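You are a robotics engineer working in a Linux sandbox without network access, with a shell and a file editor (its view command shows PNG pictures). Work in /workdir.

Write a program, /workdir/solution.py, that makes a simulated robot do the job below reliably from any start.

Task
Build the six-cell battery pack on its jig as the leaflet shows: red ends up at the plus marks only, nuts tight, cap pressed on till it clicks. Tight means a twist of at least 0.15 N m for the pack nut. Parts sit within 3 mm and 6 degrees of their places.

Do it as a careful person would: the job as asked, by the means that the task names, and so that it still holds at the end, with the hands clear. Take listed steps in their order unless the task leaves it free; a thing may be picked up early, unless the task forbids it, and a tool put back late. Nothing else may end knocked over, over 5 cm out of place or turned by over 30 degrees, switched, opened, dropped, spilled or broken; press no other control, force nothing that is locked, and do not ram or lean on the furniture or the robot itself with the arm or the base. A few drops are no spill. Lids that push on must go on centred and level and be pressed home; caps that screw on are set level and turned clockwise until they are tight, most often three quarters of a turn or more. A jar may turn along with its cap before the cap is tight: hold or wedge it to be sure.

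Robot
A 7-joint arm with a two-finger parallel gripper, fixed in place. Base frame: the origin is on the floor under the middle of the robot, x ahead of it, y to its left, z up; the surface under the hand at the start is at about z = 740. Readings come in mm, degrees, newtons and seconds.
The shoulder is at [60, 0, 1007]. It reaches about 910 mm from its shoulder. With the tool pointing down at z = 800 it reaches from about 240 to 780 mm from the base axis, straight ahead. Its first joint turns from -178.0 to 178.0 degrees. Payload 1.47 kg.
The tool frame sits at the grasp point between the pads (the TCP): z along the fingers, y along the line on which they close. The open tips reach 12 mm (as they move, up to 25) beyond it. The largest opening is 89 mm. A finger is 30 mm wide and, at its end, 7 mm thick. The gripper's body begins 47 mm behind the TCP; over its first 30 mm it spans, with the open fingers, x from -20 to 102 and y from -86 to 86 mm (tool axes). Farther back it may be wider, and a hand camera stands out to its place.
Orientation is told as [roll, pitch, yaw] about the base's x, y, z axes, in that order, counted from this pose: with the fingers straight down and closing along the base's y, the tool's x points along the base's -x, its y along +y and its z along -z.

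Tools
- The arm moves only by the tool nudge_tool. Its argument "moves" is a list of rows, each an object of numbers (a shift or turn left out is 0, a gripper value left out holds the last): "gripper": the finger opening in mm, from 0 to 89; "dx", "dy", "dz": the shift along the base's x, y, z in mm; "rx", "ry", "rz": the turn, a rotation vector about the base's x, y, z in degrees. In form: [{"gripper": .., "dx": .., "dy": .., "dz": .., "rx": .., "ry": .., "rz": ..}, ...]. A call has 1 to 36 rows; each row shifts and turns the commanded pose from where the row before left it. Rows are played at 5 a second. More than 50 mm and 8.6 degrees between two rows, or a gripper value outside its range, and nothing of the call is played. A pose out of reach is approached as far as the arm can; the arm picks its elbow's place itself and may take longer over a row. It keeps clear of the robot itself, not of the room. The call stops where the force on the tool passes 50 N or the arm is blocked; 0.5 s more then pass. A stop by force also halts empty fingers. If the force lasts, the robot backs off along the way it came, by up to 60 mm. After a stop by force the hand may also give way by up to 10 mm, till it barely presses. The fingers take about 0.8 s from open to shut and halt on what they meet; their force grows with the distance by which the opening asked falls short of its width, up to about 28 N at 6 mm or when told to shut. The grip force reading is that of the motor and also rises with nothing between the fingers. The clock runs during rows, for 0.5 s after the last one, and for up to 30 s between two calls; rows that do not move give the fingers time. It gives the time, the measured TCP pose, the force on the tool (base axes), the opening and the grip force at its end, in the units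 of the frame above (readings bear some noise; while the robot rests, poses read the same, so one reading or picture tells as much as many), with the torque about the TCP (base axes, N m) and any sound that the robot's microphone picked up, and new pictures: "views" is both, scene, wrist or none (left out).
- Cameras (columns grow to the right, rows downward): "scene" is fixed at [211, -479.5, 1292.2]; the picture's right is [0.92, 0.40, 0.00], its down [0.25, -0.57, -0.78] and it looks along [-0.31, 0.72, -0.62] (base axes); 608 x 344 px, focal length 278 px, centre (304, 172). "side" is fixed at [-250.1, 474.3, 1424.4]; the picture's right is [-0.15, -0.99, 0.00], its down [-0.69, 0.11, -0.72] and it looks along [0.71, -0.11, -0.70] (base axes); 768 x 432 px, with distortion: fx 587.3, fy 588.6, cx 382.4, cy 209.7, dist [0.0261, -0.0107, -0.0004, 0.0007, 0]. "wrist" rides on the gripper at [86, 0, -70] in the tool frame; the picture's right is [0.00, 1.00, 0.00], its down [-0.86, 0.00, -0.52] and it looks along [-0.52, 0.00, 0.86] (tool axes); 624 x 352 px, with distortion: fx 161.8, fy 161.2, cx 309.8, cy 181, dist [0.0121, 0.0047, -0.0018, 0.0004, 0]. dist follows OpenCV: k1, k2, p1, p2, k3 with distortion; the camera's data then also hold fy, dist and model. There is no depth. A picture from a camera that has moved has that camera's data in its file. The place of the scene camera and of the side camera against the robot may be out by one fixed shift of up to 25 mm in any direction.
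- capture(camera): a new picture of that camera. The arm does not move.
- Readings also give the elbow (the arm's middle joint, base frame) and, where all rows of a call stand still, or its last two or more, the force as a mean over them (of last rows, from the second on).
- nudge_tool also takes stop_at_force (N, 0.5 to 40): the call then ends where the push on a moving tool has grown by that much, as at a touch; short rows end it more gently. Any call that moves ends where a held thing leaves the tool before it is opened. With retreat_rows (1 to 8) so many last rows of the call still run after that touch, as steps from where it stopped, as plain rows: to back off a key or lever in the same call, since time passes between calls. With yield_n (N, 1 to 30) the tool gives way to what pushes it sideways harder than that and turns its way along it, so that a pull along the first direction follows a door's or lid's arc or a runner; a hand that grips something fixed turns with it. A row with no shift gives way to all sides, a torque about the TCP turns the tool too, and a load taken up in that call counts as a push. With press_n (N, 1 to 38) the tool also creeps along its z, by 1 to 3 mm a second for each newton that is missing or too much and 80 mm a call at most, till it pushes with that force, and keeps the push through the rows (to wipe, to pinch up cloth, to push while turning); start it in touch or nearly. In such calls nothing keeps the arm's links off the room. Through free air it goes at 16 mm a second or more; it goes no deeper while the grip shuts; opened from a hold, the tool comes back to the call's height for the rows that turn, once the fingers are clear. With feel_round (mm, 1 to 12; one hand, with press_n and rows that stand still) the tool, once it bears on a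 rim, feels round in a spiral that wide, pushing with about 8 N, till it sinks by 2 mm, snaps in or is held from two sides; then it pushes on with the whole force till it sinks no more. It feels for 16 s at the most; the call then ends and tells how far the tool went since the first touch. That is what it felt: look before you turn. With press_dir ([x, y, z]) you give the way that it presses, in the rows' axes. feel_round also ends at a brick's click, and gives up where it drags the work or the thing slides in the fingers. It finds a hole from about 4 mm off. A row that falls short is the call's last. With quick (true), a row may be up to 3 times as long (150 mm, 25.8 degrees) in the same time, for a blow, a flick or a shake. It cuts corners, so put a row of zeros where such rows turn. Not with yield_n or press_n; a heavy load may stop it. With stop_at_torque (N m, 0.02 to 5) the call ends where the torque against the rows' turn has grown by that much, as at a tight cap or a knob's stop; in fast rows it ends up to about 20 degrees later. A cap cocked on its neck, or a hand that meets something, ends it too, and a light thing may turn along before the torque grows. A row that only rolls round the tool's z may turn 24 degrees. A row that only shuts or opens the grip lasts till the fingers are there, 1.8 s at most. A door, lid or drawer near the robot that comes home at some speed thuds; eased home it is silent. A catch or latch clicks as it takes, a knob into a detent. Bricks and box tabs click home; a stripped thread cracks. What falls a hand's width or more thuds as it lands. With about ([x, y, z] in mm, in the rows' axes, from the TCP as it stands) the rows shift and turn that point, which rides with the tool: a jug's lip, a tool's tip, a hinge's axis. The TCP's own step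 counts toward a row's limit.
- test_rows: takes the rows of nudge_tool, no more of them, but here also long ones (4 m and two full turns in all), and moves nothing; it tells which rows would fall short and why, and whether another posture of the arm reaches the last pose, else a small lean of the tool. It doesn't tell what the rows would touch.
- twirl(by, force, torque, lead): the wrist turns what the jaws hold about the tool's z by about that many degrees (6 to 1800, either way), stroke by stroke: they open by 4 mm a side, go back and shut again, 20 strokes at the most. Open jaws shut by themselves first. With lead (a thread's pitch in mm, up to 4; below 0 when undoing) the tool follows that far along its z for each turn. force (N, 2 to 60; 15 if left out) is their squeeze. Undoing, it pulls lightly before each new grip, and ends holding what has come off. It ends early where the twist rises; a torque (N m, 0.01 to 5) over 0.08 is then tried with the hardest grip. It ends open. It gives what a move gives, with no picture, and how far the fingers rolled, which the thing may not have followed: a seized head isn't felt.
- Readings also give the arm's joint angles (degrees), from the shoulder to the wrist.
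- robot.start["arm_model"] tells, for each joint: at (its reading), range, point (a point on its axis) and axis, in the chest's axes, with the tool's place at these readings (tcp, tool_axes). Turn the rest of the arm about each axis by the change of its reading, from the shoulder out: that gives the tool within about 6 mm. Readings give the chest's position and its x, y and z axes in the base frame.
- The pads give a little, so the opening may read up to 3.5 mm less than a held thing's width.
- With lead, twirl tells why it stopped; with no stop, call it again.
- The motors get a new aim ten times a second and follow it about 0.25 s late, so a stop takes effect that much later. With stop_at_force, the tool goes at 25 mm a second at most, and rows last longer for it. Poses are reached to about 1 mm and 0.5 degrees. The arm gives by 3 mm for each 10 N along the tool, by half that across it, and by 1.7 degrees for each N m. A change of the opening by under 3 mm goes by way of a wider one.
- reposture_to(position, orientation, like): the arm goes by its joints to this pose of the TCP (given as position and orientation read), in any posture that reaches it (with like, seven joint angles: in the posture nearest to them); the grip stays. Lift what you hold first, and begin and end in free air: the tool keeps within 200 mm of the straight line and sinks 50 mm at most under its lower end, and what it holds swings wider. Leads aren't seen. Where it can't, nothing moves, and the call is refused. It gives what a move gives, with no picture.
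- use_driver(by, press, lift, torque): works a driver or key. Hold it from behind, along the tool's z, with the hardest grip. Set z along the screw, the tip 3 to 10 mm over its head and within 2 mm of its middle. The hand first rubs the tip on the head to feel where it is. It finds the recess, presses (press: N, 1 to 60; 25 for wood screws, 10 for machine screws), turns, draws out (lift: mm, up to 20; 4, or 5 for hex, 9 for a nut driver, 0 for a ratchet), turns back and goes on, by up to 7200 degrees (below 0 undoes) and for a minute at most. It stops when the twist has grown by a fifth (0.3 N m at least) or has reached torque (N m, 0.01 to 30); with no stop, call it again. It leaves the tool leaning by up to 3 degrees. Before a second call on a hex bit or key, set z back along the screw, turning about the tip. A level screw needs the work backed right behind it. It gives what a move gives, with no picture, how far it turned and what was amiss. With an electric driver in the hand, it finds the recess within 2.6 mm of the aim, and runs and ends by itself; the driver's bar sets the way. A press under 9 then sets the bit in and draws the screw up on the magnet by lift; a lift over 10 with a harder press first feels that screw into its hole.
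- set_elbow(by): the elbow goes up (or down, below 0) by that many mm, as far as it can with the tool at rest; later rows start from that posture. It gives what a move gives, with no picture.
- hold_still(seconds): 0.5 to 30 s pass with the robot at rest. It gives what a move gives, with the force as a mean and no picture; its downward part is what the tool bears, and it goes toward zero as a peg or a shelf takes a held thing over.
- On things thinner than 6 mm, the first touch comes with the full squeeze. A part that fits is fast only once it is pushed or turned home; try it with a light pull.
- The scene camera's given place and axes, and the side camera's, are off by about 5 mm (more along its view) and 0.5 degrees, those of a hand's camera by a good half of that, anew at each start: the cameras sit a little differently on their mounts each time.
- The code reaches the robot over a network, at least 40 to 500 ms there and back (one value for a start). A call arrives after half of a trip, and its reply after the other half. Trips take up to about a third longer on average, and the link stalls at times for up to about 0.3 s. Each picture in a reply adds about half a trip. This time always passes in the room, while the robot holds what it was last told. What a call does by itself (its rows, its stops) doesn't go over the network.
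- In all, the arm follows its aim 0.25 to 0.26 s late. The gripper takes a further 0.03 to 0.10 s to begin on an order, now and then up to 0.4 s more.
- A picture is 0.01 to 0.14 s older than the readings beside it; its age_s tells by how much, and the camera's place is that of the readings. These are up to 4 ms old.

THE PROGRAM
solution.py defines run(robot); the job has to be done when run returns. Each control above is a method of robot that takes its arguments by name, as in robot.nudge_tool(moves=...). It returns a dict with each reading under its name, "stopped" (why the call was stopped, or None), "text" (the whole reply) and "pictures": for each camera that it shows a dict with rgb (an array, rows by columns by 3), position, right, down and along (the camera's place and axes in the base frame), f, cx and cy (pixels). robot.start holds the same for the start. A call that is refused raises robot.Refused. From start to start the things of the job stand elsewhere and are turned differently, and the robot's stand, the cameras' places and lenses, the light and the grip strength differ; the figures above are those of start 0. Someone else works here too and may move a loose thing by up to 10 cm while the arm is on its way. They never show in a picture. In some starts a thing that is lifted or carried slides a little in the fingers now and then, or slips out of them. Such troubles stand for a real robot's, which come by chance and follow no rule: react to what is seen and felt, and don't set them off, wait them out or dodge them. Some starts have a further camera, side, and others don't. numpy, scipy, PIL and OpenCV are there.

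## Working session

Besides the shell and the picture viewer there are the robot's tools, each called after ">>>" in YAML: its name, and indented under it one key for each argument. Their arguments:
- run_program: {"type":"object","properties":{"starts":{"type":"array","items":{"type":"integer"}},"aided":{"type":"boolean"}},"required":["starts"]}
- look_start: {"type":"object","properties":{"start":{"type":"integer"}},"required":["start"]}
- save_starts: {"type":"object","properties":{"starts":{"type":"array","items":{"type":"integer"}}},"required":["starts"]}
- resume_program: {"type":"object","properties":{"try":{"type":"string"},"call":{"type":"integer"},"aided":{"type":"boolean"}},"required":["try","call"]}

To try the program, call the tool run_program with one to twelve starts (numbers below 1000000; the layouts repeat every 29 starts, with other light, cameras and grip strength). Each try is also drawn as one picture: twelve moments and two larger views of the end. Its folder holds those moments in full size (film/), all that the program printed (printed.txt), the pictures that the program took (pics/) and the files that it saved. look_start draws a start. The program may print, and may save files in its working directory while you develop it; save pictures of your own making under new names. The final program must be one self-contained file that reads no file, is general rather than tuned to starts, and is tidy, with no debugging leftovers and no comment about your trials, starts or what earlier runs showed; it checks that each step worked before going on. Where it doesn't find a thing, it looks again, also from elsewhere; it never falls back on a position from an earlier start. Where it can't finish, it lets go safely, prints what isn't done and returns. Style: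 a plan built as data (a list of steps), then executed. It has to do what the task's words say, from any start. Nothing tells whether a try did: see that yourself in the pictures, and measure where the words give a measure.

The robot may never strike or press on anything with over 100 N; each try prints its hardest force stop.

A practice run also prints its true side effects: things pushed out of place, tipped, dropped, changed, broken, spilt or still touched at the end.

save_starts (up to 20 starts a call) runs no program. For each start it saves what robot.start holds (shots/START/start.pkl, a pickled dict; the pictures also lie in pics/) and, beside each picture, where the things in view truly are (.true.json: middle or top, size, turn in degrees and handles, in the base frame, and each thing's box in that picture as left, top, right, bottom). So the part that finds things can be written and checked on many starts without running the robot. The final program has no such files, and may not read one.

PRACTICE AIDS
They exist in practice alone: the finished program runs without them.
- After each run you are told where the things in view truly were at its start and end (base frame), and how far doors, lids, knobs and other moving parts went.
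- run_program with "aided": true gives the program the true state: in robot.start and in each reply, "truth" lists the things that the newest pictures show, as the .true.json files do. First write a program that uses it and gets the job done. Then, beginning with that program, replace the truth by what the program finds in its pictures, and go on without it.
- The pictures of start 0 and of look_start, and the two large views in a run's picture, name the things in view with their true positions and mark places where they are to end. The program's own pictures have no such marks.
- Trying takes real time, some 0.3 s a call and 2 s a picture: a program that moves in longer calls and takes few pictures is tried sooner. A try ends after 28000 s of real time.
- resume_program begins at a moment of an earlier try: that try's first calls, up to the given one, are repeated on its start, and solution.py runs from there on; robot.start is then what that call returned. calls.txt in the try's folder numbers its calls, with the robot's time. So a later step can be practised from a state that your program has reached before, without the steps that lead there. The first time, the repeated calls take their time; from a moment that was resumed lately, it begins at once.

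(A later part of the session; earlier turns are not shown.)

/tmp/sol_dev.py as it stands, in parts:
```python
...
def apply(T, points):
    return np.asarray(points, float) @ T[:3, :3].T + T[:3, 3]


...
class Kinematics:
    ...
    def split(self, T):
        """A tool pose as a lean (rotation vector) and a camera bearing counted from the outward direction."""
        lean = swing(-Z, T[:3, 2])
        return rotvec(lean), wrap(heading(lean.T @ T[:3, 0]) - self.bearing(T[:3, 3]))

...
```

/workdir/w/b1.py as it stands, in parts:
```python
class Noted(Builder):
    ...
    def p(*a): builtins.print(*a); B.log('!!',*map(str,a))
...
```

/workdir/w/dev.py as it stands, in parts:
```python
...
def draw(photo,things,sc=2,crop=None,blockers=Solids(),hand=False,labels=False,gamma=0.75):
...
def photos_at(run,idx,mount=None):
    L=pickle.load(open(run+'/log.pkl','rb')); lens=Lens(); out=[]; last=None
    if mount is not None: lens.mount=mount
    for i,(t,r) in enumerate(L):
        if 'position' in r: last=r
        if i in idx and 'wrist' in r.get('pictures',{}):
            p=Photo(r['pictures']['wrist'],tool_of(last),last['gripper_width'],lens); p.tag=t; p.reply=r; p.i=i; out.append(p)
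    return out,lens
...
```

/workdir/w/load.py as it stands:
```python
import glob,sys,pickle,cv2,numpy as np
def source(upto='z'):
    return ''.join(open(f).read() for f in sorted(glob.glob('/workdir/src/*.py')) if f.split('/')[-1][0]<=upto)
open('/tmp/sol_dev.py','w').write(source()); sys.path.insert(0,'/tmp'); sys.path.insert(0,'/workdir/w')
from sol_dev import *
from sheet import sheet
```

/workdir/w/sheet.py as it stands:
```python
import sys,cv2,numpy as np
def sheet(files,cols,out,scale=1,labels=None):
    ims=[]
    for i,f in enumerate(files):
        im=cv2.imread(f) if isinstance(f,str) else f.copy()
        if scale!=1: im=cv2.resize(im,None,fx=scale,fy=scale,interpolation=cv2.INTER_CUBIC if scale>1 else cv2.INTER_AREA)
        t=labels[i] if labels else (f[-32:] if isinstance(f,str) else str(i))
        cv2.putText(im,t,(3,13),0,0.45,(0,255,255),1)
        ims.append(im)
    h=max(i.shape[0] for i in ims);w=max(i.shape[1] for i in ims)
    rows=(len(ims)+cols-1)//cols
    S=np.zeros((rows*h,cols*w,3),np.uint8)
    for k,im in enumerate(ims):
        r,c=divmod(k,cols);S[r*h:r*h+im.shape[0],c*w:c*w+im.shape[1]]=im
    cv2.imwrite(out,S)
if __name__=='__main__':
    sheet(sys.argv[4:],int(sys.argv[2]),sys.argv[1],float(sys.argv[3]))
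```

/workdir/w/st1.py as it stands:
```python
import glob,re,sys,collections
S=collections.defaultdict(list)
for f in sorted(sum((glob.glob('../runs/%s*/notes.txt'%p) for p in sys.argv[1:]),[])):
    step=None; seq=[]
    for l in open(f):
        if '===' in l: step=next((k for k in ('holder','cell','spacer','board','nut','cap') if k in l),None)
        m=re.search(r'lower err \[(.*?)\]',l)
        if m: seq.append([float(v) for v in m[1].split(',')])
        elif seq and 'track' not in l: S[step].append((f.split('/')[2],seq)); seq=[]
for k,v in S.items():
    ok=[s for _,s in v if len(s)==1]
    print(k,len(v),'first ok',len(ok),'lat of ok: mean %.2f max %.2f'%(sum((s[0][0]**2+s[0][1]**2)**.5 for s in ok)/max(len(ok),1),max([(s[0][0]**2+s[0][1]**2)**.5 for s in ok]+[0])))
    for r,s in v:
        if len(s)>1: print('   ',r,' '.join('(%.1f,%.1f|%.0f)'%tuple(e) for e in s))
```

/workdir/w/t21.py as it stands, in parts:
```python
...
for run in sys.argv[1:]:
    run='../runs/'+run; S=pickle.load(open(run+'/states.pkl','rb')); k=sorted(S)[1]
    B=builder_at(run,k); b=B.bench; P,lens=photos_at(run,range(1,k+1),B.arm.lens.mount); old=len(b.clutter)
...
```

>>> run_program:
  starts: [22,23,24,25,27,28,38,63]
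  aided: true

```text
start 22: the program ran to its end; ended at 1079 s after 364 calls; force stops 0; side effects: none; picture: runs/030_start22/film.png
truly, at the start (base frame, mm): cell holder middle [455.0, 600.0, 783.0], turned -63.0 degrees; battery cell middle [206.0, 569.0, 780.0], turned -45.0 degrees; battery cell middle [179.0, 434.0, 775.0], turned -72.0 degrees; battery cell middle [175.0, 505.0, 775.0], turned 171.0 degrees; battery cell middle [280.0, 569.0, 780.0], turned -45.0 degrees; battery cell middle [380.0, 700.0, 775.0], turned -108.0 degrees; battery cell middle [317.0, 605.0, 780.0], turned -45.0 degrees; cell spacer middle [327.0, 383.0, 760.0], turned -39.0 degrees; contact board middle [386.0, 421.0, 748.0], turned -43.0 degrees; pack nut middle [617.0, 346.0, 749.0], turned -12.0 degrees; pack nut middle [609.0, 410.0, 752.0], turned -106.0 degrees; connector cap middle [433.0, 252.0, 748.0], turned 19.0 degrees; cell stand middle [262.0, 587.0, 750.0], turned -45.0 degrees; black plug middle [124.0, 704.0, 747.0], turned -45.0 degrees; pack parts board middle [308.0, 359.0, 747.0], turned -39.0 degrees; yellow plug middle [102.0, 753.0, 747.0], turned -45.0 degrees
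truly, at the end (base frame, mm): cell holder middle [414.0, 471.0, 791.0], turned -45.0 degrees; battery cell middle [456.0, 428.0, 787.0], turned -40.0 degrees; battery cell middle [405.0, 479.0, 787.0], turned -41.0 degrees; battery cell middle [439.0, 445.0, 787.0], turned -167.0 degrees; battery cell middle [388.0, 496.0, 787.0], turned 34.0 degrees; battery cell middle [371.0, 513.0, 787.0], turned -39.0 degrees; battery cell middle [422.0, 462.0, 787.0], turned 16.0 degrees; cell spacer middle [414.0, 471.0, 815.0], turned -45.0 degrees; contact board middle [414.0, 471.0, 830.0], turned -45.0 degrees; pack nut middle [472.0, 413.0, 831.0], turned -78.0 degrees; pack nut middle [356.0, 529.0, 831.0], turned -89.0 degrees; connector cap middle [414.0, 471.0, 835.0], turned 135.0 degrees; pack parts board middle [308.0, 359.0, 747.0], turned -39.0 degrees; cell stand middle [262.0, 587.0, 750.0], turned -45.0 degrees; battery pack leaflet middle [631.0, 653.0, 873.0], turned -45.0 degrees; nut board middle [576.0, 338.0, 747.0], turned -19.0 degrees
The pack is built.

start 23: the program ran to its end; ended at 1141 s after 425 calls; force stops 0; side effects: none; picture: runs/030_start23/film.png
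truly, at the start (base frame, mm): cell holder middle [474.0, 461.0, 783.0], turned 138.0 degrees; battery cell middle [202.0, 496.0, 780.0], turned -50.0 degrees; battery cell middle [142.0, 383.0, 775.0], turned -47.0 degrees; battery cell middle [376.0, 574.0, 775.0], turned -13.0 degrees; battery cell middle [275.0, 490.0, 780.0], turned -50.0 degrees; battery cell middle [165.0, 577.0, 775.0], turned -4.0 degrees; battery cell middle [315.0, 523.0, 780.0], turned -50.0 degrees; cell spacer middle [338.0, 325.0, 760.0], turned -41.0 degrees; contact board middle [263.0, 298.0, 761.0], turned 130.0 degrees; pack nut middle [491.0, 307.0, 750.0], turned 22.0 degrees; pack nut middle [661.0, 375.0, 746.0], turned -59.0 degrees; connector cap middle [567.0, 211.0, 748.0], turned 1.0 degrees; pack parts board middle [318.0, 301.0, 747.0], turned -41.0 degrees; nut board middle [525.0, 253.0, 747.0], turned -45.0 degrees; cell stand middle [259.0, 510.0, 750.0], turned -50.0 degrees; battery pack leaflet middle [569.0, 686.0, 873.0], turned -44.0 degrees
truly, at the end (base frame, mm): cell holder middle [414.0, 399.0, 791.0], turned -45.0 degrees; battery cell middle [457.0, 357.0, 787.0], turned -165.0 degrees; battery cell middle [406.0, 408.0, 787.0], turned 8.0 degrees; battery cell middle [372.0, 442.0, 787.0], turned 65.0 degrees; battery cell middle [422.0, 391.0, 787.0], turned 19.0 degrees; battery cell middle [440.0, 374.0, 787.0], turned -107.0 degrees; battery cell middle [389.0, 425.0, 787.0], turned 57.0 degrees; cell spacer middle [414.0, 399.0, 815.0], turned 135.0 degrees; contact board middle [414.0, 400.0, 830.0], turned -45.0 degrees; pack nut middle [472.0, 341.0, 831.0], turned 8.0 degrees; pack nut middle [356.0, 457.0, 831.0], turned -10.0 degrees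; connector cap middle [414.0, 400.0, 835.0], turned 135.0 degrees; pack parts board middle [318.0, 301.0, 747.0], turned -41.0 degrees; cell stand middle [259.0, 510.0, 750.0], turned -50.0 degrees; nut board middle [525.0, 253.0, 747.0], turned -45.0 degrees; battery pack leaflet middle [569.0, 686.0, 873.0], turned -44.0 degrees
Trying to press on the cap: the cap didn't click.
Freeing the hand: there is no place for the cap.
Freeing the hand: there is no place for the cap.
The pack is built.

start 24: the program ran to its end; ended at 1105 s after 373 calls; force stops 0; side effects: none; picture: runs/030_start24/film.png
truly, at the start (base frame, mm): cell holder middle [582.0, 312.0, 783.0], turned 113.0 degrees; battery cell middle [369.0, 419.0, 780.0], turned -52.0 degrees; battery cell middle [280.0, 345.0, 775.0], turned 38.0 degrees; battery cell middle [306.0, 393.0, 775.0], turned 5.0 degrees; battery cell middle [442.0, 410.0, 780.0], turned -52.0 degrees; battery cell middle [239.0, 421.0, 775.0], turned 139.0 degrees; battery cell middle [483.0, 442.0, 780.0], turned -52.0 degrees; cell spacer middle [409.0, 148.0, 760.0], turned -44.0 degrees; contact board middle [549.0, -20.0, 748.0], turned -143.0 degrees; pack nut middle [622.0, 87.0, 752.0], turned -56.0 degrees; pack nut middle [704.0, 193.0, 746.0], turned 107.0 degrees; connector cap middle [574.0, 54.0, 754.0], turned -56.0 degrees; black plug middle [195.0, 492.0, 747.0], turned -45.0 degrees; yellow plug middle [173.0, 541.0, 747.0], turned -45.0 degrees; red plug middle [145.0, 584.0, 747.0], turned -45.0 degrees; white plug middle [117.0, 626.0, 746.0], turned -45.0 degrees
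truly, at the end (base frame, mm): cell holder middle [485.0, 258.0, 791.0], turned -45.0 degrees; battery cell middle [527.0, 216.0, 787.0], turned -138.0 degrees; battery cell middle [442.0, 301.0, 787.0], turned -60.0 degrees; battery cell middle [476.0, 267.0, 787.0], turned -66.0 degrees; battery cell middle [459.0, 284.0, 787.0], turned -172.0 degrees; battery cell middle [510.0, 233.0, 787.0], turned 59.0 degrees; battery cell middle [493.0, 250.0, 787.0], turned -98.0 degrees; cell spacer middle [485.0, 258.0, 815.0], turned -45.0 degrees; contact board middle [485.0, 259.0, 830.0], turned -45.0 degrees; pack nut middle [543.0, 200.0, 831.0], turned -140.0 degrees; pack nut middle [427.0, 316.0, 831.0], turned 131.0 degrees; connector cap middle [485.0, 259.0, 835.0], turned -45.0 degrees; pack parts board middle [387.0, 126.0, 747.0], turned -44.0 degrees; cell stand middle [425.0, 431.0, 750.0], turned -52.0 degrees; battery pack leaflet middle [706.0, 422.0, 873.0], turned -45.0 degrees; nut board middle [622.0, 87.0, 747.0], turned -56.0 degrees
The pack is built.

start 25: the program ran to its end; ended at 1300 s after 490 calls; force stops 0; side effects: none; picture: runs/030_start25/film.png
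truly, at the start (base frame, mm): cell holder middle [520.0, 469.0, 783.0], turned 149.0 degrees; battery cell middle [268.0, 411.0, 780.0], turned -48.0 degrees; battery cell middle [181.0, 368.0, 775.0], turned 173.0 degrees; battery cell middle [270.0, 516.0, 775.0], turned 18.0 degrees; battery cell middle [342.0, 407.0, 780.0], turned -48.0 degrees; battery cell middle [425.0, 562.0, 775.0], turned -123.0 degrees; battery cell middle [380.0, 442.0, 780.0], turned -48.0 degrees; cell spacer middle [399.0, 245.0, 760.0], turned -49.0 degrees; contact board middle [352.0, 204.0, 763.0], turned -49.0 degrees; pack nut middle [558.0, 189.0, 746.0], turned 149.0 degrees; pack nut middle [517.0, 291.0, 754.0], turned 60.0 degrees; connector cap middle [618.0, 115.0, 754.0], turned 128.0 degrees; cell stand middle [324.0, 426.0, 750.0], turned -48.0 degrees; black plug middle [195.0, 562.0, 747.0], turned -45.0 degrees; yellow plug middle [173.0, 611.0, 747.0], turned -45.0 degrees; red plug middle [145.0, 654.0, 747.0], turned -45.0 degrees
truly, at the end (base frame, mm): cell holder middle [485.0, 329.0, 791.0], turned -45.0 degrees; battery cell middle [527.0, 286.0, 787.0], turned -126.0 degrees; battery cell middle [510.0, 303.0, 787.0], turned 88.0 degrees; battery cell middle [476.0, 337.0, 787.0], turned -34.0 degrees; battery cell middle [493.0, 320.0, 787.0], turned -160.0 degrees; battery cell middle [442.0, 371.0, 787.0], turned 102.0 degrees; battery cell middle [460.0, 354.0, 787.0], turned -168.0 degrees; cell spacer middle [485.0, 329.0, 815.0], turned -45.0 degrees; contact board middle [485.0, 329.0, 830.0], turned -45.0 degrees; pack nut middle [427.0, 387.0, 831.0], turned -133.0 degrees; pack nut middle [543.0, 271.0, 831.0], turned -37.0 degrees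; connector cap middle [485.0, 329.0, 835.0], turned 136.0 degrees; pack parts board middle [375.0, 225.0, 747.0], turned -49.0 degrees; cell stand middle [324.0, 426.0, 750.0], turned -48.0 degrees; nut board middle [623.0, 150.0, 747.0], turned -50.0 degrees; battery pack leaflet middle [664.0, 584.0, 873.0], turned -36.0 degrees
Trying to press on the cap: a move ended early: stopped in row 5: the held thing left the tool; the commanded pose is now the measured one.
The pack is built.

start 27: the program ran to its end; ended at 1056 s after 369 calls; force stops 0; side effects: none; picture: runs/030_start27/film.png
truly, at the start (base frame, mm): 
truly, at the end (base frame, mm): cell holder middle [484.0, 329.0, 791.0], turned -45.0 degrees; battery cell middle [527.0, 287.0, 787.0], turned -145.0 degrees; battery cell middle [442.0, 372.0, 787.0], turned 49.0 degrees; battery cell middle [476.0, 338.0, 787.0], turned -84.0 degrees; battery cell middle [459.0, 355.0, 787.0], turned -156.0 degrees; battery cell middle [509.0, 304.0, 787.0], turned 80.0 degrees; battery cell middle [493.0, 321.0, 787.0], turned -123.0 degrees; cell spacer middle [484.0, 329.0, 815.0], turned -45.0 degrees; contact board middle [484.0, 329.0, 831.0], turned -45.0 degrees; pack nut middle [426.0, 387.0, 832.0], turned 87.0 degrees; pack nut middle [542.0, 271.0, 832.0], turned -161.0 degrees; connector cap middle [484.0, 329.0, 836.0], turned -46.0 degrees; pack parts board middle [389.0, 233.0, 747.0], turned -45.0 degrees; cell stand middle [332.0, 446.0, 750.0], turned -45.0 degrees; nut board middle [595.0, 182.0, 747.0], turned -45.0 degrees; battery pack leaflet middle [681.0, 526.0, 873.0], turned -45.0 degrees
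The pack is built.

start 28: the program ran to its end; ended at 1124 s after 409 calls; force stops 0; side effects: none; picture: runs/030_start28/film.png
truly, at the start (base frame, mm): cell holder middle [617.0, 14.0, 783.0], turned -81.0 degrees; battery cell middle [398.0, 156.0, 780.0], turned -90.0 degrees; battery cell middle [398.0, 104.0, 780.0], turned -90.0 degrees; battery cell middle [410.0, 248.0, 775.0], turned 47.0 degrees; battery cell middle [450.0, 104.0, 780.0], turned -90.0 degrees; battery cell middle [555.0, 139.0, 775.0], turned -85.0 degrees; battery cell middle [502.0, 104.0, 780.0], turned -90.0 degrees; cell spacer middle [379.0, -70.0, 760.0], turned -81.0 degrees; contact board middle [314.0, 154.0, 748.0], turned 66.0 degrees; pack nut middle [467.0, -179.0, 751.0], turned 25.0 degrees; pack nut middle [380.0, -308.0, 746.0], turned 69.0 degrees; connector cap middle [325.0, -273.0, 748.0], turned -92.0 degrees; yellow motor arm middle [395.0, -418.0, 770.0], turned -90.0 degrees; yellow propeller middle [470.0, -418.0, 750.0], turned -92.0 degrees; red motor arm middle [330.0, -418.0, 770.0], turned -90.0 degrees; nut board middle [450.0, -242.0, 747.0], turned -90.0 degrees
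truly, at the end (base frame, mm): cell holder middle [475.0, -59.0, 791.0], turned -90.0 degrees; battery cell middle [475.0, -119.0, 787.0], turned -157.0 degrees; battery cell middle [475.0, 1.0, 787.0], turned 140.0 degrees; battery cell middle [475.0, -95.0, 787.0], turned -45.0 degrees; battery cell middle [475.0, -23.0, 787.0], turned -143.0 degrees; battery cell middle [475.0, -47.0, 787.0], turned -155.0 degrees; battery cell middle [475.0, -71.0, 787.0], turned 166.0 degrees; cell spacer middle [475.0, -59.0, 815.0], turned -90.0 degrees; contact board middle [475.0, -60.0, 830.0], turned -90.0 degrees; pack nut middle [475.0, -141.0, 831.0], turned -49.0 degrees; pack nut middle [475.0, 23.0, 831.0], turned 140.0 degrees; connector cap middle [475.0, -60.0, 835.0], turned -90.0 degrees; pack parts board middle [348.0, -74.0, 747.0], turned -81.0 degrees; cell stand middle [450.0, 130.0, 750.0], turned -90.0 degrees; nut board middle [450.0, -242.0, 747.0], turned -90.0 degrees; battery pack leaflet middle [780.0, -27.0, 873.0], turned -94.0 degrees
The pack is built.

start 38: the program ran to its end; ended at 1175 s after 413 calls; force stops 0; side effects: none; picture: runs/030_start38/film.png
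truly, at the start (base frame, mm): cell holder middle [544.0, -29.0, 783.0], turned 80.0 degrees; battery cell middle [369.0, 159.0, 780.0], turned -101.0 degrees; battery cell middle [359.0, 108.0, 780.0], turned -101.0 degrees; battery cell middle [438.0, 255.0, 775.0], turned 85.0 degrees; battery cell middle [410.0, 98.0, 780.0], turned -101.0 degrees; battery cell middle [659.0, 155.0, 775.0], turned 75.0 degrees; battery cell middle [461.0, 88.0, 780.0], turned -101.0 degrees; cell spacer middle [303.0, -78.0, 760.0], turned -86.0 degrees; contact board middle [238.0, 54.0, 759.0], turned 100.0 degrees; pack nut middle [423.0, -284.0, 746.0], turned 34.0 degrees; pack nut middle [429.0, -197.0, 746.0], turned 86.0 degrees; connector cap middle [279.0, -280.0, 748.0], turned 179.0 degrees; cell stand middle [415.0, 124.0, 750.0], turned -101.0 degrees; battery pack leaflet middle [734.0, -97.0, 873.0], turned -85.0 degrees; pack parts board middle [272.0, -80.0, 747.0], turned -86.0 degrees; black plug middle [385.0, 310.0, 747.0], turned -90.0 degrees
truly, at the end (base frame, mm): cell holder middle [425.0, -59.0, 791.0], turned -90.0 degrees; battery cell middle [425.0, -119.0, 787.0], turned 142.0 degrees; battery cell middle [425.0, 1.0, 787.0], turned -131.0 degrees; battery cell middle [425.0, -47.0, 787.0], turned -114.0 degrees; battery cell middle [425.0, -71.0, 787.0], turned 114.0 degrees; battery cell middle [425.0, -95.0, 787.0], turned -70.0 degrees; battery cell middle [425.0, -23.0, 787.0], turned 162.0 degrees; cell spacer middle [425.0, -59.0, 815.0], turned -90.0 degrees; contact board middle [426.0, -60.0, 830.0], turned -90.0 degrees; pack nut middle [425.0, -141.0, 831.0], turned -52.0 degrees; pack nut middle [425.0, 23.0, 831.0], turned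 170.0 degrees; connector cap middle [426.0, -60.0, 835.0], turned 90.0 degrees; pack parts board middle [272.0, -80.0, 747.0], turned -86.0 degrees; cell stand middle [415.0, 124.0, 750.0], turned -101.0 degrees; nut board middle [400.0, -242.0, 747.0], turned -90.0 degrees; battery pack leaflet middle [734.0, -97.0, 873.0], turned -85.0 degrees
Trying to put on the contact board: the fingers met something on the way to the board.
The pack is built.

start 63: the program ran to its end; ended at 1281 s after 422 calls; force stops 0; side effects: none; picture: runs/030_start63/film.png
truly, at the start (base frame, mm): cell holder middle [505.0, 554.0, 783.0], turned -53.0 degrees; battery cell middle [277.0, 498.0, 780.0], turned -45.0 degrees; battery cell middle [230.0, 400.0, 775.0], turned -40.0 degrees; battery cell middle [287.0, 602.0, 775.0], turned 176.0 degrees; battery cell middle [351.0, 498.0, 780.0], turned -45.0 degrees; battery cell middle [248.0, 562.0, 775.0], turned 141.0 degrees; battery cell middle [387.0, 535.0, 780.0], turned -45.0 degrees; cell spacer middle [386.0, 331.0, 760.0], turned -37.0 degrees; contact board middle [453.0, 170.0, 752.0], turned 157.0 degrees; pack nut middle [493.0, 321.0, 746.0], turned 168.0 degrees; pack nut middle [616.0, 335.0, 746.0], turned 117.0 degrees; connector cap middle [595.0, 265.0, 747.0], turned -115.0 degrees; red motor arm middle [635.0, 44.0, 770.0], turned -45.0 degrees; yellow motor arm middle [681.0, 90.0, 770.0], turned -45.0 degrees; pack parts board middle [367.0, 306.0, 747.0], turned -37.0 degrees; yellow propeller middle [734.0, 143.0, 750.0], turned -47.0 degrees
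truly, at the end (base frame, mm): cell holder middle [484.0, 400.0, 791.0], turned -45.0 degrees; battery cell middle [527.0, 358.0, 787.0], turned -147.0 degrees; battery cell middle [442.0, 443.0, 787.0], turned 33.0 degrees; battery cell middle [476.0, 409.0, 787.0], turned 129.0 degrees; battery cell middle [459.0, 426.0, 787.0], turned 37.0 degrees; battery cell middle [510.0, 374.0, 787.0], turned 45.0 degrees; battery cell middle [493.0, 392.0, 787.0], turned -123.0 degrees; cell spacer middle [484.0, 400.0, 815.0], turned -45.0 degrees; contact board middle [484.0, 400.0, 830.0], turned -45.0 degrees; pack nut middle [426.0, 458.0, 831.0], turned 105.0 degrees; pack nut middle [542.0, 342.0, 831.0], turned -19.0 degrees; connector cap middle [484.0, 400.0, 835.0], turned 135.0 degrees; pack parts board middle [367.0, 306.0, 747.0], turned -37.0 degrees; cell stand middle [332.0, 516.0, 750.0], turned -45.0 degrees; nut board middle [659.0, 272.0, 747.0], turned -42.0 degrees; battery pack leaflet middle [685.0, 623.0, 873.0], turned -37.0 degrees
The pack is built.
```

```bash
cd /workdir; ls runs | tail -20; for s in 23 25; do echo "== $s"; sed -n '/=== press on the cap/,$p' runs/030_start$s/notes.txt | sed -e 's/\.0\([],]\)/\1/g' -e 's/, /,/g' | cut -c1-190; done
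```

```text
026_start8
026_start9
027_start9
028_start9
029_start12
029_start13
029_start15
029_start16
029_start17
029_start18
029_start20
029_start21
030_start22
030_start23
030_start24
030_start25
030_start27
030_start28
030_start38
030_start63
== 23
#346 t960 === press on the cap
#357 t986 examine cap at [568,211,748]: 0.72/0.65 [567,212,748] d[ 0.5  0.7 -0.4] dyaw 0 tilt 0/0
#357 t986 opening -0.07 0.08
#357 t986 move cost 5.6 grasp 2.2 open 32 tilt 0>0 blockers [] goal [415,400,828]
#359 t992 standoff 0.76/48
#362 t997 gripped w 14.0 F [0,0.1,-0.3]
#366 t1005 hold 0.09>0.30 d [1.1,-0,2] r [0,-29,-0] w 14.0 truth d[-1.1  1.  -2.8] dyaw -0 tilt 29/0
#366 t1005 track [0.03,0.33,0] 16.34
#370 t1012 lower err [0.4,-1.2,4.9] F [-0.7,-2.1,1.1]
#372 t1030 lower err [0.4,-1.8,4.4] F [-0.8,0.9,0.3]
#373 t1032 press 14 F [-3.87,0.22,12.5] z 861.4 heard 
#374 t1034 press 20 F [-5.7,-0.01,19.21] z 861.0 heard 
#375 t1037 press 26 F [-7.28,-1.28,25.19] z 860.1 heard 
#375 t1037 !! Trying to press on the cap: the cap didn't click.
#377 t1039 hold 0.30>0.17 d [-0,-0,-0] r [-0,-0,0] w 14.0 truth d[-1.8  1.5 -1.2] dyaw 0 tilt 0/28
#377 t1039 !! Freeing the hand: there is no place for the cap.
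#379 t1042 hold 0.22>0.21 d [0,0,0] r [0,-0,-0] w 14.0 truth d[-1.5  1.6 -1.8] dyaw 0 tilt 0/28
#379 t1042 !! Freeing the hand: there is no place for the cap.
#395 t1078 examine cap at [416,397,840]: 0.64/0.47 [429,386,835] d[ 0.4  0.6 -0.8] dyaw 33 tilt 90/90
#402 t1094 examine cap at [429,386,835]: 0.55/0.49 [430,386,836] d[ 0.5  0.7 -0.5] dyaw -26 tilt 90/90
#406 t1110 opening 0.47 -0.05
#406 t1110 move cost 26.2 grasp 8.3 open 32 tilt 65>25 blockers [] goal [415,400,828]
#409 t1116 standoff 0.86/21
#412 t1121 gripped w 14.2 F [0.3,0.7,0.8]
#416 t1128 hold 0.48>0.46 d [0,-0,0] r [-0,-0,-0] w 14.2 truth d[ 0.2 -0.3  1.1] dyaw 180 tilt 0/1
#416 t1128 track [0.07,-0.04,0] 16.64
#420 t1134 lower err [0.1,0.3,1] F [-0.3,-0.5,2]
#421 t1136 press 14 F [-2.59,-3.28,12.38] z 854.6 heard snap
#424 t1140 sits 0.58 off 0.3 lean 0.3 d[ 1.  -0.1  0.8] dyaw 180 tilt 0/0
#424 t1140 === take the hand clear
#425 t1141 !! The pack is built.
#425 t1141 cpu 84.54
== 25
#376 t1060 === press on the cap
#386 t1083 examine cap at [618,115,754]: 0.73/0.70 [618,114,754] d[-0.2 -0.6 -0.1] dyaw 0 tilt 0/0
#386 t1083 opening -0.07 0.08
#386 t1083 move cost 5.2 grasp 1.5 open 32 tilt 0>0 blockers [] goal [485,328,828]
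#388 t1091 standoff 0.86/48
#391 t1096 gripped w 13.8 F [-0.2,0.5,-0.5]
#393 t1100 !! Trying to press on the cap: a move ended early: stopped in row 5: the held thing left the tool; the commanded pose is now the measured one.
#404 t1126 examine cap at [617,114,754]: 0.76/0.44 [646,95,747] d[ 0.1 -1.  -0.1] dyaw 1 tilt 90/90
#410 t1139 examine cap at [646,95,747]: 0.76/0.42 [646,95,747] d[ 0.1 -0.7  0. ] dyaw 1 tilt 90/90
#416 t1152 examine cap at [646,95,747]: 0.73/0.40 [646,95,747] d[-0.1 -1.  -0.2] dyaw 2 tilt 90/90
#420 t1167 opening -0.06 0.14
#420 t1167 move none
#420 t1167 move none
#420 t1167 move none
#420 t1167 move none
#420 t1167 move cost 8.2 grasp 4.2 open 40 tilt 0>0 blockers [] goal [532,48,747]
#423 t1173 standoff 0.91/54
#426 t1178 gripped w 21.8 F [0.3,0.1,0.9]
#430 t1187 hold 0.10>0.56 d [0.1,-0,-1.2] r [-0,-10.9,0] w 21.8 truth d[ 0.3 -0.3  1.4] dyaw 0 tilt 79/90
#434 t1192 lower err [-0.3,1.2,2.2] F [-0.4,-0.3,1.3]
#444 t1213 examine cap at [524,50,749]: 0.77/0.40 [526,49,747] d[-0.4 -0.3  0.1] dyaw 0 tilt 90/90
#449 t1224 opening -0.08 0.35
#449 t1224 move none
#449 t1224 move none
#449 t1224 move cost 16.2 grasp 10.8 open 40 tilt 50>15 blockers [] goal [528,48,743]
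#452 t1230 standoff 0.90/26
#455 t1235 gripped w 22.0 F [0.5,0.2,0.3]
#458 t1241 hold 0.82>0.71 d [0,-0,0] r [-0,-0,0] w 22.0 truth d[ 0.5 -0.   0.6] dyaw 0 tilt 25/25
#462 t1246 lower err [-0.2,-0.1,0.7] F [-0.5,0.7,-0.5]
#472 t1267 examine cap at [524,48,751]: 0.77/0.69 [530,48,748] d[ 0.1 -0.5 -0.1] dyaw -180 tilt 0/0
#472 t1267 opening -0.09 0.08
#472 t1267 move cost 3.4 grasp 0.5 open 32 tilt 0>0 blockers [] goal [485,328,828]
#474 t1271 standoff 0.89/48
#477 t1276 gripped w 13.9 F [0,-0.1,0.3]
#481 t1285 hold 0.62>0.55 d [-0,0,0] r [-0,-0,0] w 13.9 truth d[-0.4 -0.2  0.1] dyaw 180 tilt 0/0
#481 t1285 track [-0.17,0.06,0] 24.02
#485 t1292 lower err [0.3,0.7,0] F [-1.6,-0.1,0.6]
#486 t1294 press 14 F [-4.27,-2.11,12.17] z 855.1 heard snap
#489 t1298 sits 0.72 off 0.4 lean 0.1 d[ 0.  -0.7  0.8] dyaw 179 tilt 0/0
#489 t1298 === take the hand clear
#490 t1300 !! The pack is built.
#490 t1300 cpu 94.94
```

```bash
cd /workdir; for s in 27 38; do echo "== $s"; sed -n '/=== put on the spacer/,/=== put on the first nut/p' runs/030_start$s/notes.txt | sed -e 's/\.0\([],]\)/\1/g' -e 's/, /,/g' | cut -c1-190; done; cd w; python3 st1.py 030
```

```text
== 27
#192 t432 === put on the spacer
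#197 t442 examine spacer at [411,255,761]: 0.92/0.92 [411,255,761] d[0.4 0.3 0.5] dyaw 180 tilt 0/0
#197 t442 move cost 3.5 grasp 1.5 open 48 tilt 0>0 blockers [] goal [485,328,810]
#199 t449 standoff 0.92/198
#202 t455 gripped w 30.3 F [0.1,0.3,1.9]
#206 t461 hold 0.83>0.73 d [-0.2,-0.2,-0.2] r [-0,0.1,0] w 30.3 truth d[ 0.7 -0.5  1. ] dyaw -180 tilt 0/0
#206 t461 track [0,0,0] 1.0
#211 t471 tap True err [-0.6,-0,20.2] dF [0.8,1,0.1] dT [-0.03,0,-0.1] [([484,328,834],0)]
#212 t474 lower err [0.4,0.3,0.4] F [0.1,-0.7,0.6]
#215 t478 sits 0.66 off 0.8 lean 0.3 d[0.4 0.4 0. ] dyaw -180 tilt 0/0
#215 t478 === put on the contact board
#219 t487 examine board at [302,226,754]: 0.77/1.48 [302,226,753] d[ 0.9 -0.2 -0.1] dyaw -0 tilt 8/9
#219 t487 move cost 8.6 grasp 2.5 open 26 tilt 8>0 blockers [] goal [485,328,822]
#221 t494 standoff 0.92/182
#224 t500 gripped w 8.2 F [0.6,-0.1,0.3]
#228 t510 hold 0.89>0.77 d [-0.8,0.3,-0.3] r [0,0.1,0.2] w 8.2 truth d[ 0.7 -0.4  0.7] dyaw 0 tilt 0/1
#228 t510 track [0,0,0] 1.0
#233 t519 tap False err [-0.6,-0.5,11.3] dF [-0,0.2,0.1] dT [-0.03,0,-0.05] [([484,328,841],3)]
#235 t524 tap False err [0.3,0.4,9.4] dF [-0.7,-0.2,0.6] dT [0,0,-0.01] [([485,328,840],2)]
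#237 t528 tap False err [0.3,0.2,9.4] dF [0.9,0.8,0.5] dT [0.05,-0.05,-0.07] [([485,328,840],2)]
#239 t533 tap True err [0.2,-0.6,8.1] dF [0.2,1.5,0.3] dT [0.09,0.01,-0.03] [([484,327,838],0)]
#240 t535 lower err [0.3,-0.6,1.2] F [-0.8,0.7,0.5]
#243 t539 sits 0.84 off 0.9 lean 0.3 d[ 0.5 -0.5 -0.7] dyaw 0 tilt 0/0
#243 t539 === put on the first nut
== 38
#214 t478 === put on the spacer
#219 t487 examine spacer at [303,-78,761]: 0.92/0.90 [304,-78,761] d[0.6 0.3 0.6] dyaw 180 tilt 0/0
#219 t487 move cost 9.0 grasp 4.5 open 48 tilt 0>0 blockers [] goal [425,-59,810]
#221 t495 standoff 0.90/202
#224 t500 gripped w 30.5 F [-0.3,-0.3,-0.9]
#228 t506 hold 0.85>0.75 d [-0.1,-0.4,-0.2] r [-0.1,0,-0] w 30.5 truth d[-0.1  0.5  0.3] dyaw -180 tilt 0/1
#228 t506 track [0.44,-0.58,-0] 2.79
#233 t514 tap True err [0.4,-0,19.2] dF [-0.5,0.1,0] dT [0.01,-0.01,-0.04] [([426,-60,834],1)]
#234 t516 lower err [0.6,-0.1,13.8] F [0.3,-0.1,0.2]
#236 t522 lower err [-0.4,1.1,0.6] F [0.2,-0.7,0.5]
#239 t526 sits 0.71 off 1.0 lean 0.2 d[0.5 0.4 0. ] dyaw -180 tilt 0/0
#239 t526 === put on the contact board
#243 t536 examine board at [239,54,759]: 0.68/1.03 [238,54,759] d[ 0.4  0.  -0.1] dyaw -0 tilt 7/6
#243 t536 move cost 14.9 grasp 2.5 open 26 tilt 7>0 blockers [] goal [425,-60,822]
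#245 t540 standoff 0.81/181
#247 t544 !! Trying to put on the contact board: the fingers met something on the way to the board.
#254 t560 examine board at [239,54,759]: 0.83/1.49 [239,54,759] d[0.9 0.4 0.4] dyaw -0 tilt 6/6
#254 t560 move cost 15.3 grasp 2.5 open 26 tilt 6>0 blockers [] goal [425,-60,822]
#256 t569 standoff 0.91/178
#259 t574 gripped w 8.2 F [-0.7,-0.4,0]
#263 t584 hold 0.86>0.75 d [-0.5,0.4,-0.1] r [0,-0.1,0.2] w 8.2 truth d[0.4 0.1 0.9] dyaw 0 tilt 0/1
#263 t584 track [0,0,0] 1.0
#268 t592 tap True err [-0.4,-0.1,7.9] dF [0.5,-0.2,0.2] dT [0.02,0.03,-0.05] [([424,-60,837],1)]
#269 t593 lower err [-0.2,-0,2.1] F [-0.6,-0.1,0.1]
#272 t597 sits 0.75 off 0.3 lean 0.4 d[ 0.2  0.2 -0.7] dyaw 0 tilt 0/0
#272 t597 === put on the first nut
holder 9 first ok 7 lat of ok: mean 0.42 max 0.73
    030_start27 (-0.3,0.3|10) (-0.1,-0.3|-2)
    030_start38 (-0.2,0.1|9) (-0.8,-2.2|0)
cell 48 first ok 37 lat of ok: mean 0.66 max 2.02
    030_start23 (-0.9,0.2|20) (-1.1,-0.2|0)
    030_start23 (0.4,0.2|21) (-0.9,-3.8|0)
    030_start24 (-0.6,0.3|22) (0.6,-0.7|0)
    030_start25 (1.2,-0.3|23) (-1.0,1.6|1)
    030_start25 (1.0,0.4|20) (-1.8,0.2|-0)
    030_start27 (1.3,1.1|22) (0.5,-1.0|0)
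    030_start28 (-0.5,-0.5|23) (0.2,2.5|1)
    030_start38 (0.3,-0.4|20) (-0.5,-3.2|0)
    030_start38 (1.4,0.0|22) (-1.2,1.5|0)
    030_start63 (0.1,-0.6|20) (-1.8,-2.9|1)
    030_start63 (0.3,0.0|21) (0.5,-0.8|0)
spacer 8 first ok 2 lat of ok: mean 0.47 max 0.50
    030_start23 (-0.3,0.4|14) (-1.8,0.3|0)
    030_start24 (0.3,-0.4|12) (-0.6,-0.3|-2)
    030_start25 (-0.2,-0.6|13) (-1.1,0.0|7) (-1.6,-0.2|-0)
    030_start28 (0.4,-0.3|13) (2.2,2.3|1)
    030_start38 (0.6,-0.1|14) (-0.4,1.1|1)
    030_start63 (-0.2,-0.4|13) (-1.1,-0.6|0)
board 8 first ok 8 lat of ok: mean 0.52 max 0.78
nut 16 first ok 14 lat of ok: mean 0.83 max 1.78
    030_start25 (1.5,0.0|5) (0.6,1.4|-1)
    030_start28 (1.1,-0.1|10) (2.0,0.6|4) (3.6,0.7|2)
cap 12 first ok 9 lat of ok: mean 0.52 max 1.24
    030_start23 (0.4,-1.2|5) (0.4,-1.8|4)
    030_start27 (-0.1,0.3|3) (0.7,1.8|2)
    030_start38 (1.2,0.5|12) (0.2,0.2|-0)
```

```bash
cd /workdir; cat w/dev.py; for r in runs/029_* runs/030_* runs/026_*; do echo "$(basename $r): $(grep ' hold ' $r/notes.txt | python3 -c "
import sys,re
o=[]
for l in sys.stdin:
    m=re.search(r'#(\d+).*hold ([\d.-]+)>([\d.-]+) d \[(.*?)\] r \[(.*?)\] w ([\d.]+)',l)
    d=[float(x) for x in m[4].split(',')]; r=[float(x) for x in m[5].split(',')]
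    if abs(d[2])>1.8 or abs(r[1])>3 or float(m[2])<0.45: o.append('#%s w%.0f %s>%s dz%.0f r%.0f'%(m[1],float(m[6]),m[2],m[3],d[2],r[1]))
print(' | '.join(o))")"; done
```

```text
from load import *
from scipy.spatial.transform import Rotation as Rot
R0=np.diag([-1.,1.,-1.])
def tool_of(r): return pose(r['position'],Rot.from_euler('xyz',r['orientation'],degrees=True).as_matrix()@R0)
def photos_of(run,lens=None):
    lens=lens or Lens(); out=[]; last=None
    for t,r in pickle.load(open(run+'/log.pkl','rb')):
        if not r: continue
        if 'position' in r: last=r
        if 'wrist' in r.get('pictures',{}):
            p=Photo(r['pictures']['wrist'],tool_of(last),last['gripper_width'],lens); p.tag=t; p.reply=r; out.append(p)
    return out,lens
PAL=np.array([[255,0,0],[255,128,0],[255,255,0],[0,200,0],[0,0,255],[0,0,0],[220,220,220],[160,150,110],[110,140,160],[255,0,255]],np.uint8)
def draw(photo,things,sc=2,crop=None,blockers=Solids(),hand=False,labels=False,gamma=0.75):
    im=PAL[photo.labels] if labels else (255*(photo.rgb/255.)**gamma).astype(np.uint8)
    im=cv2.resize(im[:,:,::-1],None,fx=sc,fy=sc,interpolation=cv2.INTER_NEAREST if labels else cv2.INTER_CUBIC)
    if hand:
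        cs,_=cv2.findContours(cv2.resize(photo.hand.astype(np.uint8),None,fx=sc,fy=sc,interpolation=0),cv2.RETR_LIST,cv2.CHAIN_APPROX_NONE); cv2.drawContours(im,cs,-1,(255,0,255),1)
    for t in things:
        rows=t.shape.outline(apply(inverse(t.T),photo.eye)); px,seen=photo.shows(apply(t.T,rows[:,:3]),t.solids+blockers)
        for u,v in px[seen]:
            cv2.circle(im,(int(((u+.5)*sc-.5)*16),int(((v+.5)*sc-.5)*16)),14,(0,255,0),-1,cv2.LINE_AA,4)
    if crop is not None:
        if len(crop)==2:
            u,v=photo.project(np.array(crop[0],float))[0]; h=crop[1]
            return cv2.getRectSubPix(im,(int(2*h*sc),int(2*h*sc)),(float(np.clip(u,0,623)*sc),float(np.clip(v,0,351)*sc)))
        im=im[int(crop[1]*sc):int(crop[3]*sc),int(crop[0]*sc):int(crop[2]*sc)].copy()
    return im
def desc(T): return '%s yaw %.2f tilt %.2f'%(np.round(T[:3,3],2),heading(T[:3,0]),tilt_of(T))
NAMES={'cell holder':'holder','battery cell':'cell','cell spacer':'spacer','contact board':'board','pack nut':'nut','connector cap':'cap','cell stand':'stand','nut board':'nut tray','pack parts board':'tray'}
def truth_of(P):
    T={}
    for p in P:
        for t in p.reply.get('truth',[]):
            if t['name'] in NAMES: T[(t['name'],tuple(np.round(np.array(t['centre'])/4)))]=t
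    return list(T.values())
def versus(th,TR):
    c=[t for t in TR if NAMES[t['name']]==th.shape.name]
    if not c: return '?'
    t=min(c,key=lambda t:np.linalg.norm(th.middle-t['centre'])); d=th.middle-t['centre']
    if np.linalg.norm(d)>15: return 'FALSE'
    return 'd%s dyaw %.0f tilt %.0f/%d'%(np.round(d,1),wrap(heading(th.T[:3,0])-t['yaw']),tilt_of(th.T),t['tilt'])
def find_jig0(P):
    H=Hull(P,(400,100),520,4,20); out=[]
    for sc,T in H.guesses(JIG,4):
        yaw=heading(T[:3,0])+(180 if T[:2,1]@T[:2,3]<0 else 0)
        j=Thing(JIG,level(np.r_[T[:2,3],740],yaw)); fit([j],P,[Prior(j.T,(8,8,1),(.1,.1,5))],(4,3,2,2)); e=evidence(j,P); out.append((e[0]+0.3*e[1],j))
    return max(out,key=lambda o:o[0])[1]
def ortho(photo,T,xs,ys,z,res=0.5):
    gx,gy=np.meshgrid(np.arange(xs[0],xs[1],res),np.arange(ys[1],ys[0],-res))
    px,_=photo.project(apply(T,np.stack([gx,gy,0*gx+z],-1)))
    im=cv2.remap(photo.rgb,px[...,0].astype(np.float32),px[...,1].astype(np.float32),cv2.INTER_CUBIC)[:,:,::-1].copy()
    for x in range(int(np.ceil(xs[0]/50))*50,xs[1],50):
        cv2.line(im,(int((x-xs[0])/res),0),(int((x-xs[0])/res),6),(0,255,255)); cv2.putText(im,str(x),(int((x-xs[0])/res)+2,26),0,0.35,(0,255,255))
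    for y in range(int(np.ceil(ys[0]/50))*50,ys[1],50):
        cv2.line(im,(0,int((ys[1]-y)/res)),(6,int((ys[1]-y)/res)),(0,255,255)); cv2.putText(im,str(y),(8,int((ys[1]-y)/res)+4),0,0.35,(0,255,255))
    return im
NAMES.update({'cell stand':'cell stand','pack parts board':'parts tray'})
SH={s.name:s for s in (JIG,STAND,TRAY,PEGBOARD,HOLDER,CELL,SPACER,BOARD,NUT,CAP)}
def zoom(P,point,things=(),half=30,sc=3,n=4,labels=False):
    Q=sorted([p for p in P if p.shows(np.array([point],float),margin=12)[1][0]],key=lambda p:np.linalg.norm(p.eye-point))[:n]
    return [draw(p,things,sc,(point,half),labels=labels) for p in Q]+[np.zeros((2*half*sc,2*half*sc,3),np.uint8)]*(n-len(Q))
def photos_at(run,idx,mount=None):
    L=pickle.load(open(run+'/log.pkl','rb')); lens=Lens(); out=[]; last=None
    if mount is not None: lens.mount=mount
    for i,(t,r) in enumerate(L):
        if 'position' in r: last=r
        if i in idx and 'wrist' in r.get('pictures',{}):
            p=Photo(r['pictures']['wrist'],tool_of(last),last['gripper_width'],lens); p.tag=t; p.reply=r; p.i=i; out.append(p)
    return out,lens
class Fake:
    Refused=Exception
    def __init__(s,st): s.start=st
def builder_at(run,call,first=None):
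    S=pickle.load(open(run+'/states.pkl','rb')); st=pickle.loads(S[max(k for k in S if k<=call)])
    L=pickle.load(open(run+'/log.pkl','rb')); s0=pickle.load(open((first or run)+'/log.pkl','rb'))[0][1]
    B=Builder(Fake(dict(s0,**[r for _,r in L[:call+1] if 'position' in r][-1]))); b=B.bench
    for n,T,sc,pl,d in st['things']:
        t=Thing(SH[n],T); t.score,t.placed,t.doubtful=sc,pl,d; b.things.append(t)
    b.jig=b.things[0]; b.missing=[Thing(SH[n],T) for n,T in st['missing']]; b.clutter=st['clutter']; b.bare,b.corner,b.step=st['bare']
    B.arm.lens.mount=st['mount']; B.marks=st['marks']
    return B
029_start12: #90 w21 0.36>0.29 dz0 r-0 | #157 w21 0.38>0.32 dz0 r-0 | #178 w21 0.39>0.09 dz-0 r0 | #199 w20 0.43>0.32 dz-0 r0 | #301 w23 0.22>0.50 dz-3 r8 | #370 w14 0.42>0.59 dz-1 r0
029_start13: #124 w21 0.22>0.21 dz-0 r0 | #144 w21 0.38>0.31 dz-0 r0 | #166 w21 0.32>0.24 dz0 r-0 | #190 w21 0.40>0.18 dz-0 r0 | #371 w14 0.35>0.39 dz-1 r0
029_start15: #84 w21 0.38>0.30 dz0 r-0 | #147 w21 0.39>0.26 dz-0 r0 | #168 w21 0.39>0.24 dz-0 r0 | #189 w21 0.17>0.06 dz-0 r0 | #296 w24 0.18>0.17 dz-0 r0 | #363 w14 0.11>0.52 dz-1 r0
029_start16: #167 w21 0.36>0.27 dz-0 r0 | #188 w21 0.43>0.31 dz0 r-0 | #256 w24 0.39>0.25 dz-0 r0
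029_start17: #96 w21 0.38>0.21 dz-0 r0 | #119 w21 0.30>0.31 dz10 r-8 | #165 w21 0.27>0.15 dz-0 r0 | #188 w21 0.44>0.28 dz-0 r0 | #391 w14 0.21>0.27 dz4 r-26 | #404 w14 0.28>0.30 dz3 r-0 | #406 w14 0.04>0.19 dz5 r-0 | #433 w14 0.13>0.28 dz-1 r0
029_start18: #79 w21 0.40>0.43 dz1 r-0 | #144 w21 0.44>0.48 dz1 r0 | #186 w21 0.40>0.37 dz0 r-0
029_start20: #110 w21 0.34>0.22 dz-0 r0 | #220 w21 0.25>0.10 dz-0 r0 | #322 w24 0.28>0.20 dz-0 r0
029_start21: #77 w20 0.39>0.21 dz-0 r0 | #183 w21 0.27>0.21 dz0 r-0 | #289 w24 0.14>0.26 dz7 r0 | #355 w14 0.18>0.46 dz-3 r0
030_start22: #140 w20 0.40>0.28 dz0 r-0 | #161 w21 0.35>0.24 dz-0 r0 | #355 w14 0.21>0.55 dz-1 r-0
030_start23: #81 w21 0.24>0.27 dz10 r-0 | #102 w21 0.20>0.17 dz-0 r0 | #148 w20 0.22>0.08 dz-0 r0 | #169 w21 0.38>0.28 dz-0 r0 | #190 w21 0.26>0.05 dz-0 r0 | #264 w23 0.15>0.23 dz7 r-0 | #299 w23 0.40>0.30 dz-0 r0 | #366 w14 0.09>0.30 dz2 r-29 | #377 w14 0.30>0.17 dz-0 r-0 | #379 w14 0.22>0.21 dz0 r-0
030_start24: #73 w21 0.15>0.21 dz10 r-0 | #96 w21 0.30>0.25 dz-0 r0 | #140 w21 0.29>0.17 dz-0 r0 | #163 w21 0.23>0.06 dz-0 r0 | #184 w21 0.18>0.15 dz0 r-0
030_start25: #150 w21 0.43>0.34 dz0 r0 | #173 w20 0.41>0.59 dz1 r0 | #196 w21 0.29>0.26 dz0 r-0 | #217 w21 0.37>0.31 dz0 r-0 | #430 w22 0.10>0.56 dz-1 r-11
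030_start27: #116 w21 0.28>0.23 dz-0 r0 | #164 w20 0.33>0.25 dz0 r-0 | #185 w21 0.39>0.11 dz0 r0 | #359 w14 0.19>0.45 dz-2 r-0
030_start28: #173 w21 0.35>0.25 dz-0 r0 | #198 w21 0.30>0.23 dz0 r-0 | #223 w21 0.40>0.28 dz0 r0 | #294 w24 0.41>0.44 dz-1 r0 | #330 w23 0.20>0.27 dz-3 r4 | #400 w14 0.10>0.42 dz-3 r0
030_start38: #157 w21 0.25>0.19 dz-0 r0 | #181 w21 0.35>0.22 dz-0 r0 | #207 w21 0.16>0.12 dz-0 r0
030_start63: #90 w20 0.37>0.27 dz0 r-0 | #134 w21 0.39>0.25 dz-0 r0 | #157 w21 0.33>0.21 dz-0 r0 | #178 w21 0.10>0.07 dz-0 r0 | #199 w21 0.10>0.06 dz0 r-0 | #281 w24 0.37>0.32 dz-0 r0 | #413 w14 0.34>0.38 dz-1 r0
026_start1: #80 w21 0.43>0.34 dz-0 r0 | #144 w21 0.37>0.24 dz-0 r0 | #165 w21 0.44>0.39 dz0 r-0 | #209 w30 0.31>0.72 dz4 r-0 | #295 w23 0.35>0.25 dz-0 r0
026_start10: #91 w21 0.44>0.34 dz0 r-0 | #155 w21 0.39>0.25 dz0 r-0 | #197 w20 0.38>0.17 dz0 r0 | #266 w24 0.30>0.21 dz-0 r0 | #301 w24 0.37>0.33 dz-0 r0
026_start11: #232 w21 0.38>0.42 dz-1 r-0 | #253 w21 0.26>0.14 dz-0 r0 | #278 w21 0.42>0.39 dz-0 r0 | #301 w20 0.41>0.33 dz-0 r0
026_start2: #85 w21 0.35>0.13 dz-0 r0 | #151 w21 0.43>0.25 dz-0 r0 | #172 w21 0.38>0.30 dz0 r-0 | #193 w21 0.42>0.17 dz0 r-0 | #258 w24 0.43>0.37 dz-0 r0 | #296 w24 0.41>0.15 dz-0 r0 | #368 w14 0.34>0.48 dz1 r0
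026_start4: #77 w21 0.33>0.41 dz1 r-0 | #143 w20 0.32>0.46 dz1 r0 | #164 w21 0.42>0.16 dz0 r-0 | #251 w24 0.39>0.25 dz-0 r0
026_start6: #110 w20 0.36>0.20 dz-0 r0 | #152 w21 0.29>0.21 dz-0 r0 | #173 w21 0.43>0.30 dz-0 r0 | #201 w21 0.39>0.29 dz-0 r0 | #221 w20 0.38>0.35 dz-0 r0 | #386 w14 0.11>0.48 dz-2 r-0
026_start8: #119 w21 0.27>0.21 dz0 r-0 | #229 w21 0.43>0.33 dz0 r-0 | #334 w24 0.30>0.27 dz-0 r0
026_start9: #96 w10 0.11>0.02 dz-0 r-0 | #101 w10 0.16>0.08 dz0 r-0 | #103 w10 0.10>0.02 dz-0 r-0 | #107 w10 0.14>0.07 dz-0 r0 | #150 w10 0.25>0.08 dz0 r0 | #207 w21 0.28>0.24 dz-0 r0 | #221 w21 0.18>0.14 dz-0 r0 | #291 w20 0.43>0.38 dz-0 r-0 | #403 w21 0.29>0.25 dz0 r-0 | #426 w21 0.26>0.08 dz-0 r0 | #447 w21 0.21>0.03 dz-0 r0
```

```bash
cd /workdir/w; cat load.py; cat > t22.py <<'EOF'
from dev import *
import sys
items=[('029_start17',391),('030_start23',366),('029_start15',363),('030_start25',481),('030_start24',73),('030_start23',81),('030_start63',178),('029_start17',119),('029_start21',289),('030_start23',264),('029_start12',301),('030_start28',330)]
ims=[]
for run,i in items:
    P,_=photos_at('../runs/'+run,range(i,i+1)); p=P[0]
    im=draw(p,[],3,(apply(p.tool,(0,0,22)),45)); cv2.putText(im,run[4:]+' %d'%i,(3,12),0,0.45,(0,255,255)); ims.append(im)
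cv2.imwrite('a.png',np.vstack([np.hstack(ims[k:k+4]) for k in (0,4,8)]))
EOF
python3 t22.py
```

```text
import glob,sys,pickle,cv2,numpy as np
def source(upto='z'):
    return ''.join(open(f).read() for f in sorted(glob.glob('/workdir/src/*.py')) if f.split('/')[-1][0]<=upto)
open('/tmp/sol_dev.py','w').write(source()); sys.path.insert(0,'/tmp'); sys.path.insert(0,'/workdir/w')
from sol_dev import *
from sheet import sheet
```

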